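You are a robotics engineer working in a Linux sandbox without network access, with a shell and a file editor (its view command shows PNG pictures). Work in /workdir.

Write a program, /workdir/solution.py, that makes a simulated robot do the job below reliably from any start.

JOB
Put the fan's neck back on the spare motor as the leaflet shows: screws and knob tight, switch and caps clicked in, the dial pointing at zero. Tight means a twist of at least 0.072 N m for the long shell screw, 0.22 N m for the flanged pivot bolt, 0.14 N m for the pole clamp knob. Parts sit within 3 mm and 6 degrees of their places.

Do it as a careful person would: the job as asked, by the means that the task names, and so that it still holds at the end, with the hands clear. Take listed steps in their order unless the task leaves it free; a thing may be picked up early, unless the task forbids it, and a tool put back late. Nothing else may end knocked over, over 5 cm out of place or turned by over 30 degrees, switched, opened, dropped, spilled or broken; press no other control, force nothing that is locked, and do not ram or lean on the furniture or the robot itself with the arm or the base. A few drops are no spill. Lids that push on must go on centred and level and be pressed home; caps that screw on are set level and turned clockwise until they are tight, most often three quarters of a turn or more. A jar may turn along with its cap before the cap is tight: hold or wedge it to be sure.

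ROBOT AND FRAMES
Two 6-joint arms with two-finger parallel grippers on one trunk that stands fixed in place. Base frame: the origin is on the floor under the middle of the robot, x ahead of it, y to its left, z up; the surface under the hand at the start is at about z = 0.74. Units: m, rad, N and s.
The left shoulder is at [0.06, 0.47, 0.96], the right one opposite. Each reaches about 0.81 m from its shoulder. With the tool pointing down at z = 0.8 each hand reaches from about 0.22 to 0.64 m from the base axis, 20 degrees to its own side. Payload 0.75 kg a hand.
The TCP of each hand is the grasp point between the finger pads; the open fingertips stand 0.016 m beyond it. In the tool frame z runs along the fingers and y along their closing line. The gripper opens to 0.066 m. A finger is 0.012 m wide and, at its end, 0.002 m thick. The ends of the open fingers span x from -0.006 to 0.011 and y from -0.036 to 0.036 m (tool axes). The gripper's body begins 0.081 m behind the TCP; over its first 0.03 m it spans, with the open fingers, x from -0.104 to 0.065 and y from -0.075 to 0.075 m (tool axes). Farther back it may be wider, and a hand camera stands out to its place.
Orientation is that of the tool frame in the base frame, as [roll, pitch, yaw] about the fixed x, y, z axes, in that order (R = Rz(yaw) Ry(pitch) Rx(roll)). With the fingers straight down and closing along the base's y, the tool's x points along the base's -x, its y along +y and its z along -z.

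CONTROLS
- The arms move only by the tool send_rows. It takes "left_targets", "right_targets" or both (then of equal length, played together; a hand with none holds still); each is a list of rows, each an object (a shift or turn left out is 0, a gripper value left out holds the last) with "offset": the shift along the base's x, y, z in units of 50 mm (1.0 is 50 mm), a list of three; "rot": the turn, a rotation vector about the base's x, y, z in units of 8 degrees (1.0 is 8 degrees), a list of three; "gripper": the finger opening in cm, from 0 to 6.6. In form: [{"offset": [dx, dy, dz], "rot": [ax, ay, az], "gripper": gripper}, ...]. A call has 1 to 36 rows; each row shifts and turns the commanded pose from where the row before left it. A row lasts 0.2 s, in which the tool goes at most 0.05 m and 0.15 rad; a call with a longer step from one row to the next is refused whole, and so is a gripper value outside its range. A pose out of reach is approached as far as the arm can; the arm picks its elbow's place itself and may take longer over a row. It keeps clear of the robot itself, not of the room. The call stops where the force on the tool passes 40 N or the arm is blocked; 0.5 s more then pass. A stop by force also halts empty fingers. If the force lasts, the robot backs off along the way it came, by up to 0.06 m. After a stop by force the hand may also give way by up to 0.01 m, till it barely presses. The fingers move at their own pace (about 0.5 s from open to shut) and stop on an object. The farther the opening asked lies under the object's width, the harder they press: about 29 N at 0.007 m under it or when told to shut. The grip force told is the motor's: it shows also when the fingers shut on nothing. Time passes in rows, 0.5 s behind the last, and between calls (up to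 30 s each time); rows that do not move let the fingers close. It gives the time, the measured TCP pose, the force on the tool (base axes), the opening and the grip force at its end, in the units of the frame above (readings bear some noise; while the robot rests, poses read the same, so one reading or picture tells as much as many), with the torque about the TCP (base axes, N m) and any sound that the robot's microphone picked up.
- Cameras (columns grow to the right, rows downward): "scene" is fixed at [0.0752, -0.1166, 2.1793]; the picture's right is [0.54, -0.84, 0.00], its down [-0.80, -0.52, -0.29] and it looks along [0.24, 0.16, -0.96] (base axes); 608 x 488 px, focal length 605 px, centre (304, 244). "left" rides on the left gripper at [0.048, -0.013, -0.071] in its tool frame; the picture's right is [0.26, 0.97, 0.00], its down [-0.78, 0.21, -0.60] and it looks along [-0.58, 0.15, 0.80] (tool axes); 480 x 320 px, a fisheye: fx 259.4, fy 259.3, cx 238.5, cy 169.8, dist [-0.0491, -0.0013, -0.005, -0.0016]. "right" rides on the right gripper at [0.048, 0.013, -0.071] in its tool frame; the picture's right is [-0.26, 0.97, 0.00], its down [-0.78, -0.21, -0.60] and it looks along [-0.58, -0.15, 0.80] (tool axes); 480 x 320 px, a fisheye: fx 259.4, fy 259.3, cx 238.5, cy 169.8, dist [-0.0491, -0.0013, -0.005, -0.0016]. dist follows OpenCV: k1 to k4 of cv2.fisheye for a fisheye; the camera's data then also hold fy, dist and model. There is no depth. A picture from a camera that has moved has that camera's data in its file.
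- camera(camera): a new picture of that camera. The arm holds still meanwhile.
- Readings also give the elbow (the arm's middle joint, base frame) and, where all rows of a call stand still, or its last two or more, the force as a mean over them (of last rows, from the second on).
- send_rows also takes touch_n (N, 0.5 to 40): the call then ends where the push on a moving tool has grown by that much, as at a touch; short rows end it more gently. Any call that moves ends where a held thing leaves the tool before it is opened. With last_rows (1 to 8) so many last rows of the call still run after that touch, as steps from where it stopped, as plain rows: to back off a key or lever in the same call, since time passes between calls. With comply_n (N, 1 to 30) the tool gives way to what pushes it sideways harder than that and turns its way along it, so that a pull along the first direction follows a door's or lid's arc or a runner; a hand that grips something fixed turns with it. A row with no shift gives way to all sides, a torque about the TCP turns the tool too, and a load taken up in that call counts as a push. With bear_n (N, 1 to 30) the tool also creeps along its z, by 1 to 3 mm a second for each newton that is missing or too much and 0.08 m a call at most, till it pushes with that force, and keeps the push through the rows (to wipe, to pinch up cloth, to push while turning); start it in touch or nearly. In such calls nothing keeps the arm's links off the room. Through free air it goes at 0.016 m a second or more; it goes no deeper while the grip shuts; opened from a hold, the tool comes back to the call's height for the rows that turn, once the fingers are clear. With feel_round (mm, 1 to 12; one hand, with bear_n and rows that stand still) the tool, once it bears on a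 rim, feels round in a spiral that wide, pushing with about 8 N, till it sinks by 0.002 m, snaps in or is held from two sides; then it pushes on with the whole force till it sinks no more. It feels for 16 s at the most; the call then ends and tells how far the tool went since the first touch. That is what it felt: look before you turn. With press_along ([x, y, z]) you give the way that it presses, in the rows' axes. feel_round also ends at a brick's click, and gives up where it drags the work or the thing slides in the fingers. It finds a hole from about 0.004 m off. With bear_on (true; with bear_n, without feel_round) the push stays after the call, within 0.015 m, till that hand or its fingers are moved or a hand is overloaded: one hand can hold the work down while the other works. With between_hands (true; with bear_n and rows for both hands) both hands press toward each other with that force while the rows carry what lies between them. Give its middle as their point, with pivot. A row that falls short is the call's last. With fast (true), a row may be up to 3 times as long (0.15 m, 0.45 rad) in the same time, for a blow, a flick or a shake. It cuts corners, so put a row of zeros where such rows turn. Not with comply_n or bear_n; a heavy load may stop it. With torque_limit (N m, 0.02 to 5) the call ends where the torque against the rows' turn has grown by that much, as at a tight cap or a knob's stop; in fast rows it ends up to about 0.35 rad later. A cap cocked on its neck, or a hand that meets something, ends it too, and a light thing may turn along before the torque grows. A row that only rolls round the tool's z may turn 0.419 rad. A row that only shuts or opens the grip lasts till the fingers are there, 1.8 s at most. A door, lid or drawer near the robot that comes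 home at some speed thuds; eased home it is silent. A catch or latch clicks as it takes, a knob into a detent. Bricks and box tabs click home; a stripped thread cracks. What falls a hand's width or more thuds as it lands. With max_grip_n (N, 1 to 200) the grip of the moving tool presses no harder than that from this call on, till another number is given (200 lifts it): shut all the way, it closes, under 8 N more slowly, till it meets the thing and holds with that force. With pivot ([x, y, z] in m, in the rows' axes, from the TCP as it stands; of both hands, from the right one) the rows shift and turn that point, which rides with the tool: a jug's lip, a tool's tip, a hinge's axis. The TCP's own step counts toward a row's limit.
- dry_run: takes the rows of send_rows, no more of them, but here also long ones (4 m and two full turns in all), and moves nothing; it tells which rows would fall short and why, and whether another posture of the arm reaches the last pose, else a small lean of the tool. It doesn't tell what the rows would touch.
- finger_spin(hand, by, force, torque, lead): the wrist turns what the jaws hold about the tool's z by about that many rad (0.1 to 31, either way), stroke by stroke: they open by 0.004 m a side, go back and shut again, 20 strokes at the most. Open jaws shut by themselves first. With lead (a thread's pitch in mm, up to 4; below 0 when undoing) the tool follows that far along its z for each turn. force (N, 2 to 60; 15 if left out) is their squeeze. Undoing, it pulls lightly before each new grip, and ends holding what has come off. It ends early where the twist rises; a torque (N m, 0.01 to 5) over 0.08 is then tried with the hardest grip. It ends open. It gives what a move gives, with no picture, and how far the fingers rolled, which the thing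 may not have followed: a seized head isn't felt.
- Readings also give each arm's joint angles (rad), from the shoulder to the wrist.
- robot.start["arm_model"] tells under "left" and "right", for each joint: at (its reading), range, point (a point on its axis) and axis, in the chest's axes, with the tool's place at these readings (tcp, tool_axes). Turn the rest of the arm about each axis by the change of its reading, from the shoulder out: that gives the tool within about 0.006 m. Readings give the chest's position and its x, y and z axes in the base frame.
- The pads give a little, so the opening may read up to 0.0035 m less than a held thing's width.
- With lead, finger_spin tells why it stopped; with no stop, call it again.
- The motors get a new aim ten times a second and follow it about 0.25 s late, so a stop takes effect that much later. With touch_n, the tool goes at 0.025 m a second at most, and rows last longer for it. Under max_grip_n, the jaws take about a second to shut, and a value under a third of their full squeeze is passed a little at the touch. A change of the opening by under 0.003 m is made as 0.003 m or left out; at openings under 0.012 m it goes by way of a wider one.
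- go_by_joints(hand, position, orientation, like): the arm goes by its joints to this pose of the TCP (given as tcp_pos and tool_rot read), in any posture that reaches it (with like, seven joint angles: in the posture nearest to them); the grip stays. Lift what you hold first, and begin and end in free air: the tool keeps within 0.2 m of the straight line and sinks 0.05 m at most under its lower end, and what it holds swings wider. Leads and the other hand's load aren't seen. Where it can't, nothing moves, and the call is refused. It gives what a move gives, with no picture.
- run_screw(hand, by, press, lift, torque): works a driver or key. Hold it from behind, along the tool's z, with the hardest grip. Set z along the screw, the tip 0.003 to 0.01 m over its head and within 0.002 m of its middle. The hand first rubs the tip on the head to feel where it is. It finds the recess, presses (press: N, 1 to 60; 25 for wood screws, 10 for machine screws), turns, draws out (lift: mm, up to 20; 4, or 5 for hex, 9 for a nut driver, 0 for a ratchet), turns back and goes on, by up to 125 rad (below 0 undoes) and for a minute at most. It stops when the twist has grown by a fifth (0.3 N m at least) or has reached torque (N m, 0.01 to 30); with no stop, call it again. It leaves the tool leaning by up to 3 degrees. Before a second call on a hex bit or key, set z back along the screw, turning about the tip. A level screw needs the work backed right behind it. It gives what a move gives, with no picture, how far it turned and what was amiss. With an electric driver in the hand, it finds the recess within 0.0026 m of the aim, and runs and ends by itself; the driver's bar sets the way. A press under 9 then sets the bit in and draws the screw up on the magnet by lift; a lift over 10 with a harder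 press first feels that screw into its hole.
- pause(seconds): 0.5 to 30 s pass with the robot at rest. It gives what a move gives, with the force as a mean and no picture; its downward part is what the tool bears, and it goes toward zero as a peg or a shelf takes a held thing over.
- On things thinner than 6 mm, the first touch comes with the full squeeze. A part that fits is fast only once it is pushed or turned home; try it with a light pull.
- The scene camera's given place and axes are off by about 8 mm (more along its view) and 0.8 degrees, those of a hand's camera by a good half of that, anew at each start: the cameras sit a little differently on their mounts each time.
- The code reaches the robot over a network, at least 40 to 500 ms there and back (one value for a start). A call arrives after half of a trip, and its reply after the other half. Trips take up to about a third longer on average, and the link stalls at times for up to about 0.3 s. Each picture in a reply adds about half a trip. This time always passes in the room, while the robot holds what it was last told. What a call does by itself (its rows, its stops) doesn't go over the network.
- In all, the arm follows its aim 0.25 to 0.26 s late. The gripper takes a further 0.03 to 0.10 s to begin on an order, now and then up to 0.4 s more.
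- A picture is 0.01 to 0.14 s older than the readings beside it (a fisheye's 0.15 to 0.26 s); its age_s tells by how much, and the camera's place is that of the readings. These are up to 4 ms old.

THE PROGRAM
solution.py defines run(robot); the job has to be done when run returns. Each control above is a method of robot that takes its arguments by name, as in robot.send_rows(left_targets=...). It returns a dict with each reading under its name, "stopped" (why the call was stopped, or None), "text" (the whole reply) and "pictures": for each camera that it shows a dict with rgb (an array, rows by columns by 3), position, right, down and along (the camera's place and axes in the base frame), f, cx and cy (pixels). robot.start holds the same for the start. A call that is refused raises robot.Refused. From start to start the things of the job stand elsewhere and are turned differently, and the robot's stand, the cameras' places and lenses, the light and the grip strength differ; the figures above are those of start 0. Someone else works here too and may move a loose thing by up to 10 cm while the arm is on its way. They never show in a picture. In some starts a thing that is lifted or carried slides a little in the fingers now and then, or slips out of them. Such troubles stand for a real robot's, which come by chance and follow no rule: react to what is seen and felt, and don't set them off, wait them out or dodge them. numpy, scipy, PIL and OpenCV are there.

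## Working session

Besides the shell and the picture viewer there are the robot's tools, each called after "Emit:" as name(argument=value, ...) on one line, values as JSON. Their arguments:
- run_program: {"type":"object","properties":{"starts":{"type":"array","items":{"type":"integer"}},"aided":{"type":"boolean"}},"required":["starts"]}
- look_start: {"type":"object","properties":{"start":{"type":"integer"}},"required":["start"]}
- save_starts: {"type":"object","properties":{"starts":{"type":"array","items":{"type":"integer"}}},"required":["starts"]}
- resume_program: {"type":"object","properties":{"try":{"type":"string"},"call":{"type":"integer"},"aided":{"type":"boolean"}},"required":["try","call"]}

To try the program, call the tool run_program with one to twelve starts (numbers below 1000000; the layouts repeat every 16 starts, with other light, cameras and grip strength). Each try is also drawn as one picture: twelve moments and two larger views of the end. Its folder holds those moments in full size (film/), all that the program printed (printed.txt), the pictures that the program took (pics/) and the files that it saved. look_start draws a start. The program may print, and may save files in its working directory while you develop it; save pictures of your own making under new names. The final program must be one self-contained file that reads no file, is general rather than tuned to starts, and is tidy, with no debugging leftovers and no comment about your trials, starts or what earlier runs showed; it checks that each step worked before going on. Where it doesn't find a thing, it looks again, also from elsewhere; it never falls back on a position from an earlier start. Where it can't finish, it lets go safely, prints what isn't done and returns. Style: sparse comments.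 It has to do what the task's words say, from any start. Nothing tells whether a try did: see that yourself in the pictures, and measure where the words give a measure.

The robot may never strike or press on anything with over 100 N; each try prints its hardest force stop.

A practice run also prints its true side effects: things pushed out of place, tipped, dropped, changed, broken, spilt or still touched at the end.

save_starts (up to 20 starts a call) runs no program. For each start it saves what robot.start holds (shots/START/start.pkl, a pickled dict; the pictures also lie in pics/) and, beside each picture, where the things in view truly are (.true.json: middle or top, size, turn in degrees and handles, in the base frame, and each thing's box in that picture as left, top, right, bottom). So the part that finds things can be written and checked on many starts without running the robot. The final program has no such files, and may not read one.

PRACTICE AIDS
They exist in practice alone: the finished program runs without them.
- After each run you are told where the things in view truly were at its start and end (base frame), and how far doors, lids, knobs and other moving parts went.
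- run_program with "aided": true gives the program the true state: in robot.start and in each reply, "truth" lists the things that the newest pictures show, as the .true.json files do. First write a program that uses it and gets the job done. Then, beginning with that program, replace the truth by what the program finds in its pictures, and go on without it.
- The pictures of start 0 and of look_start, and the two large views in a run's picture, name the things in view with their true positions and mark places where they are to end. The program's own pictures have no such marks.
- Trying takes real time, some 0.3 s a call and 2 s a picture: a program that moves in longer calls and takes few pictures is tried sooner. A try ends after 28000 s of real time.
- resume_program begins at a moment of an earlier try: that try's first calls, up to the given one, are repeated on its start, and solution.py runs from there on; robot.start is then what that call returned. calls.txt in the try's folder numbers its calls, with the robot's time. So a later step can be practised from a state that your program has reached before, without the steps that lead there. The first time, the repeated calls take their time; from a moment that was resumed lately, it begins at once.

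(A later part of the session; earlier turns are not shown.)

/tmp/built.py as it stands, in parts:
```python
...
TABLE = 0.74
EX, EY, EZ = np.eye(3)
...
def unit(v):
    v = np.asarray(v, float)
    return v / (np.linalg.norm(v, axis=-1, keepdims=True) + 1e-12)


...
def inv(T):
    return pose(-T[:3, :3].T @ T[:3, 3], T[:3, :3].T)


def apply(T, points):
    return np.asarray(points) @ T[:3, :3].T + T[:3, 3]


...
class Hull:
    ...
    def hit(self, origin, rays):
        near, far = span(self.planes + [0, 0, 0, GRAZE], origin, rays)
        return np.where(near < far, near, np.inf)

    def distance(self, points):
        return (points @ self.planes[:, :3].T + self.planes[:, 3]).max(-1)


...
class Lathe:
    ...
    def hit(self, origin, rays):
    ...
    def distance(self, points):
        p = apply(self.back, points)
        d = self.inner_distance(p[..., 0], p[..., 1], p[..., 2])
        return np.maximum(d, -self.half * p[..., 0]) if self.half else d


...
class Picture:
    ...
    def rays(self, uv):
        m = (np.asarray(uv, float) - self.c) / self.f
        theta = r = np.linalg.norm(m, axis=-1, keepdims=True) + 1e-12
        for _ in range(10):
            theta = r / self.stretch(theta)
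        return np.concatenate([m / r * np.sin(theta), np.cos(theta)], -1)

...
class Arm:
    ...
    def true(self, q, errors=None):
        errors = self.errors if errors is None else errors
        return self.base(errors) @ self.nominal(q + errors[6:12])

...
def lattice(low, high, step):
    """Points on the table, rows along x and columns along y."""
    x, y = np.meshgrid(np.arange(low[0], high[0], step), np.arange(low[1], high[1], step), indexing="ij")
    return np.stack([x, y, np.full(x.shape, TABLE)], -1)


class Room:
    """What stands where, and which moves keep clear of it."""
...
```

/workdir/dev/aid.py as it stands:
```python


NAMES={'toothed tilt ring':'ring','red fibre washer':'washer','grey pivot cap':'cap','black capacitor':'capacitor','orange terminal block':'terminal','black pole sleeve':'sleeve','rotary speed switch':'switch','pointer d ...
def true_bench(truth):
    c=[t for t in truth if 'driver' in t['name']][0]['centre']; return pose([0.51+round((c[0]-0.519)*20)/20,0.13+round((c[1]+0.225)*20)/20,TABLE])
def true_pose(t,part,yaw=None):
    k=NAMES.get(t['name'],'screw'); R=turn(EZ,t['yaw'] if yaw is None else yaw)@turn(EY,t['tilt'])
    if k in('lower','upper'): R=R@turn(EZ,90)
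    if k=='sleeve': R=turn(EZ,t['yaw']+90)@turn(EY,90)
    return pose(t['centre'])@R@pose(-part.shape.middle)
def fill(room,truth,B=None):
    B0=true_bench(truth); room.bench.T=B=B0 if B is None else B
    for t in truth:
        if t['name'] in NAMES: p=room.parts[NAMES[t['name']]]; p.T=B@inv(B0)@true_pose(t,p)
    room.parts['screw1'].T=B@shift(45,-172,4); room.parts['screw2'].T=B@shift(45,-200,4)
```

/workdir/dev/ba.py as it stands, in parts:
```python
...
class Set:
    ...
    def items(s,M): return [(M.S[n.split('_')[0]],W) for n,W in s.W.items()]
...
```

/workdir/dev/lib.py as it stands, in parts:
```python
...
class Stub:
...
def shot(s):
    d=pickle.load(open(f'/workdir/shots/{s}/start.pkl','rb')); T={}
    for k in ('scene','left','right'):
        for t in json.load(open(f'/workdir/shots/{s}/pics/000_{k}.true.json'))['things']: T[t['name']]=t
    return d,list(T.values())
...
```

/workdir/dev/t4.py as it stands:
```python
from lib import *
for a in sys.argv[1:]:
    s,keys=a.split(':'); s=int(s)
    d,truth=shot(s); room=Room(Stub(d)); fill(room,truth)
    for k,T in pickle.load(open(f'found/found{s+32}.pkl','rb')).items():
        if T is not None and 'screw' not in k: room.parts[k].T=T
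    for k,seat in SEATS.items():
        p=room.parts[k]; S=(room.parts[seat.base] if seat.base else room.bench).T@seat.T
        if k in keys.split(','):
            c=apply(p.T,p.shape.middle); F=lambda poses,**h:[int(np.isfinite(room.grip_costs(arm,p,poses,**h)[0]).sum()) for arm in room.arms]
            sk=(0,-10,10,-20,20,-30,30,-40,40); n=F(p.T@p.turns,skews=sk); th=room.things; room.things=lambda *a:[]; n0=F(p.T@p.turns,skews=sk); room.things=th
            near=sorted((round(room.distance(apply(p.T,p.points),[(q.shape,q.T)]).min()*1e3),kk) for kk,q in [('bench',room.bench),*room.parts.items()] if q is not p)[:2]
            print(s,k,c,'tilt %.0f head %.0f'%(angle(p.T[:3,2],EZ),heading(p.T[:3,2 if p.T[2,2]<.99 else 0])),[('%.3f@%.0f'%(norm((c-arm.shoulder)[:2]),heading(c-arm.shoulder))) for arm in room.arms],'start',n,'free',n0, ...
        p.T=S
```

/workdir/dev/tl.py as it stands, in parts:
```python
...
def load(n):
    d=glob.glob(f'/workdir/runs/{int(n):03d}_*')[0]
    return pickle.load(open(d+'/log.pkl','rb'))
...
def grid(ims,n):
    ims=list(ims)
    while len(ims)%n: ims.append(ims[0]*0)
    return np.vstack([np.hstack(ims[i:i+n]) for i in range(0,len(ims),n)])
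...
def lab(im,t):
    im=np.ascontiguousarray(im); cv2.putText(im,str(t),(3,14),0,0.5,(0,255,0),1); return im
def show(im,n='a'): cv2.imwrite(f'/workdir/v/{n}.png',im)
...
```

```bash
cd /workdir/dev; export OMP_NUM_THREADS=1 OPENBLAS_NUM_THREADS=1
cat > t5.py <<'EOF'
from lib import *
ims=[]
for s in (0,2,3,5,6,7,8,9,10,11,12,14):
    d,truth=shot(s); room=Room(Stub(d)); fill(room,truth)
    for k,T in pickle.load(open(f'found/found{s+32}.pkl','rb')).items():
        if T is not None and 'screw' not in k: room.parts[k].T=T
    B=room.bench.T[:2,3]; pts=lattice(B+(-.29,-.45),B+(.25,.25),.0015); o=np.r_[B,50.]; rays=unit(pts.reshape(-1,3)-o); im=np.full((len(rays),3),255.)
    best=np.full(len(rays),np.inf)
    for k,t in [('bench',room.bench),*room.parts.items()]:
        dd=t.shape.hit(apply(inv(t.T),o),rays@t.T[:3,:3]); m=dd<best; best[m]=dd[m]; z=(o[2]+rays[m,2]*dd[m]-TABLE)/.14
        im[m]=(1-np.clip(z,0,1))[:,None]*200 if k=='bench' else dict(bolt=(0,0,255),knob=(255,0,0),switch=(0,160,0),sleeve=(200,0,200),terminal=(0,140,255)).get(k,(200,220,120))
    ims.append(lab(np.ascontiguousarray(im.reshape(pts.shape)[::-1,::-1].astype('u1')),str(s)))
show(grid(ims,4))
EOF
python t5.py
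```

```text
(no output)
```

View /workdir/v/a.png

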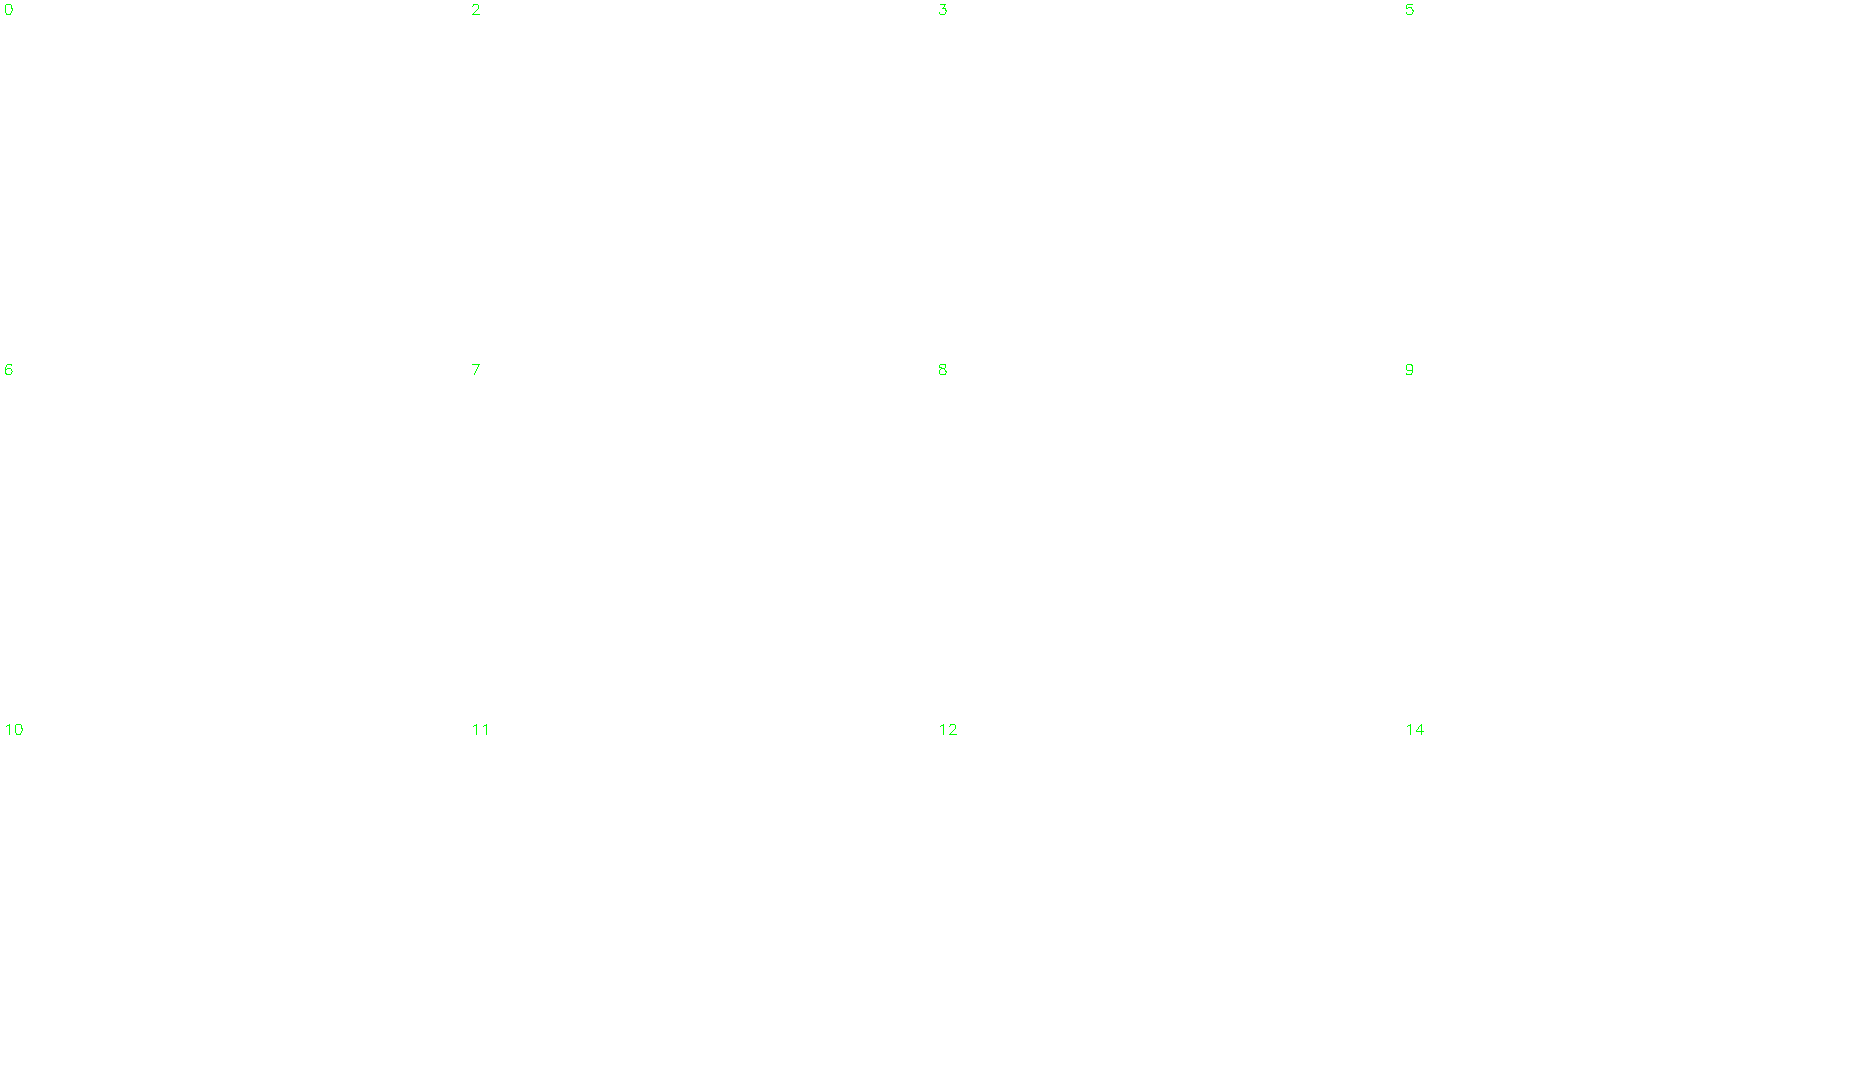

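```bash
cd /workdir/dev; export OMP_NUM_THREADS=1 OPENBLAS_NUM_THREADS=1
cat > t5.py <<'EOF'
from lib import *
ims=[]
for s in (0,2,3,5,6,7,8,9,10,11,12,14):
    d,truth=shot(s); room=Room(Stub(d)); fill(room,truth)
    for k,T in pickle.load(open(f'found/found{s+32}.pkl','rb')).items():
        if T is not None and 'screw' not in k: room.parts[k].T=T
    B=room.bench.T[:2,3]; pts=lattice(B+(-.29,-.45),B+(.25,.25),.0015); im=np.full(pts.shape,255,'u1')
    for z in (.002,.005,.011,.02,.04,.06,.09,.12):
        for k,t in [('bench',room.bench),*room.parts.items()]:
            m=room.distance(pts+z*EZ,[(t.shape,t.T)],.002)<.0005
            im[m]=(1-z/.14)*200 if k=='bench' else dict(bolt=(0,0,255),knob=(255,0,0),switch=(0,160,0),sleeve=(200,0,200),terminal=(0,140,255)).get(k,(200,220,120))
    ims.append(lab(np.ascontiguousarray(im[::-1,::-1]),str(s)))
show(grid(ims,4))
EOF
python t5.py
```

```text
(no output)
```

View /workdir/v/a.png

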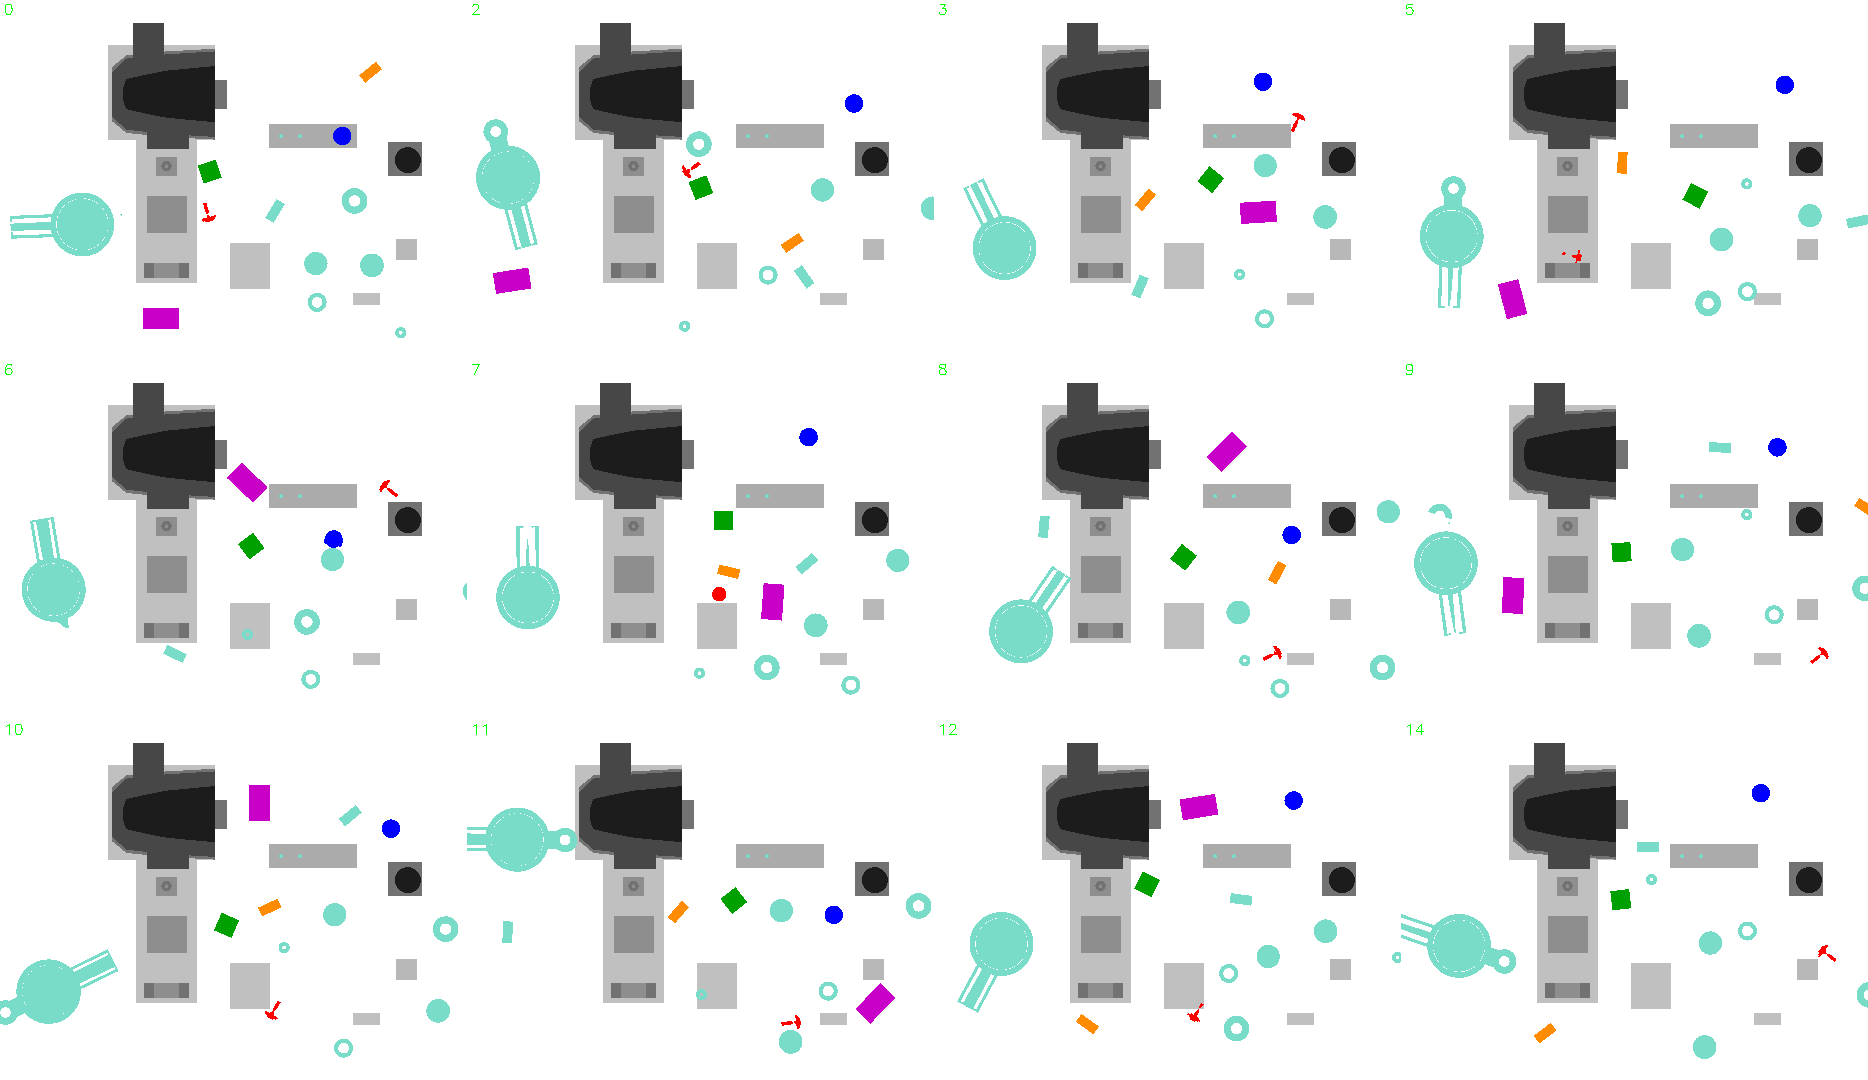

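```bash
cd /workdir/dev; export OMP_NUM_THREADS=1 OPENBLAS_NUM_THREADS=1
ls ../runs/020_start17/film ../runs/022_start45/film; python -c "
import cv2,glob
from tl import *
F=sorted(glob.glob('../runs/022_start4[0-3]/film/*'))
I=[cv2.imread(f) for f in F]; print(set(i.shape for i in I))
show(grid([cv2.resize(I[k],(800,600)) for k in (5,7,9,22)],2))"
```

```text
../runs/020_start17/film:
00_932s.png
01_982s.png
02_1038s.png
03_1038s.png
04_1093s.png
05_1154s.png
06_1218s.png
07_1283s.png
08_1352s.png
09_1352s.png
10_1423s.png
11_1457s.png

../runs/022_start45/film:
00_0s.png
01_12s.png
02_29s.png
03_41s.png
04_54s.png
05_69s.png
06_78s.png
07_91s.png
08_108s.png
09_121s.png
10_135s.png
11_148s.png
set()Traceback (most recent call last):
  File "<string>", line 6, in <module>
    show(grid([cv2.resize(I[k],(800,600)) for k in (5,7,9,22)],2))
                          ~^^^
IndexError: list index out of range
```

View /workdir/v/a.png

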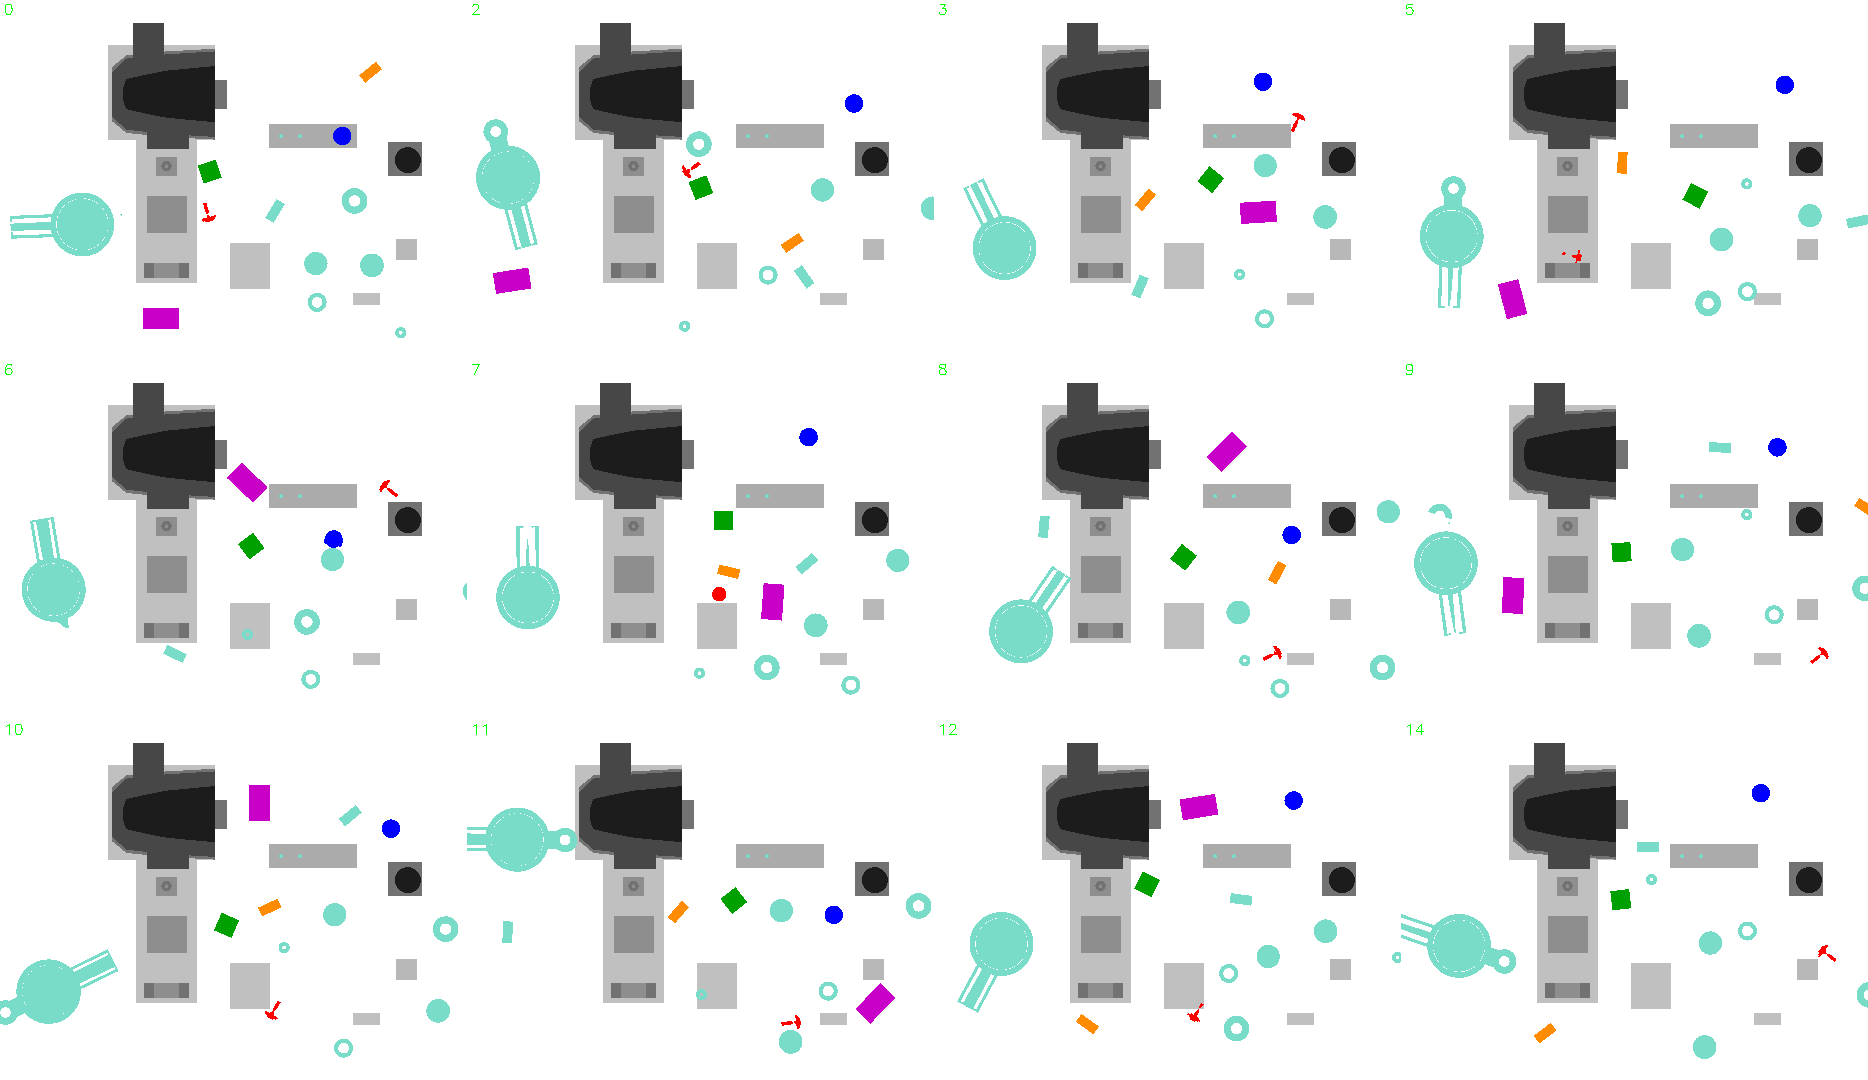

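```bash
cd /workdir/dev; python -c "
import cv2,glob
from tl import *
F=sorted(glob.glob('../runs/020_start17/film/*'))
I=[cv2.imread(f) for f in F]; print(set(i.shape for i in I))
show(grid([cv2.resize(I[k],(800,600)) for k in (1,5,7,10)],2))"; python - <<'EOF'
import json
for t in json.load(open('/workdir/shots/0/pics/000_right.true.json'))['things']:
    if 'driver' in t['name']: print(t)
EOF
```

```text
{(400, 640, 3)}
{'name': 'yellow cross screwdriver', 'centre': [0.519, -0.225, 0.848], 'size': [0.204, 0.034, 0.031], 'yaw': 83.0, 'tilt': 86, 'foot_top_z': [0.745, 0.951], 'handles': [[0.519, -0.229, 0.904]], 'box': [241, 167, 266, 234]}
```

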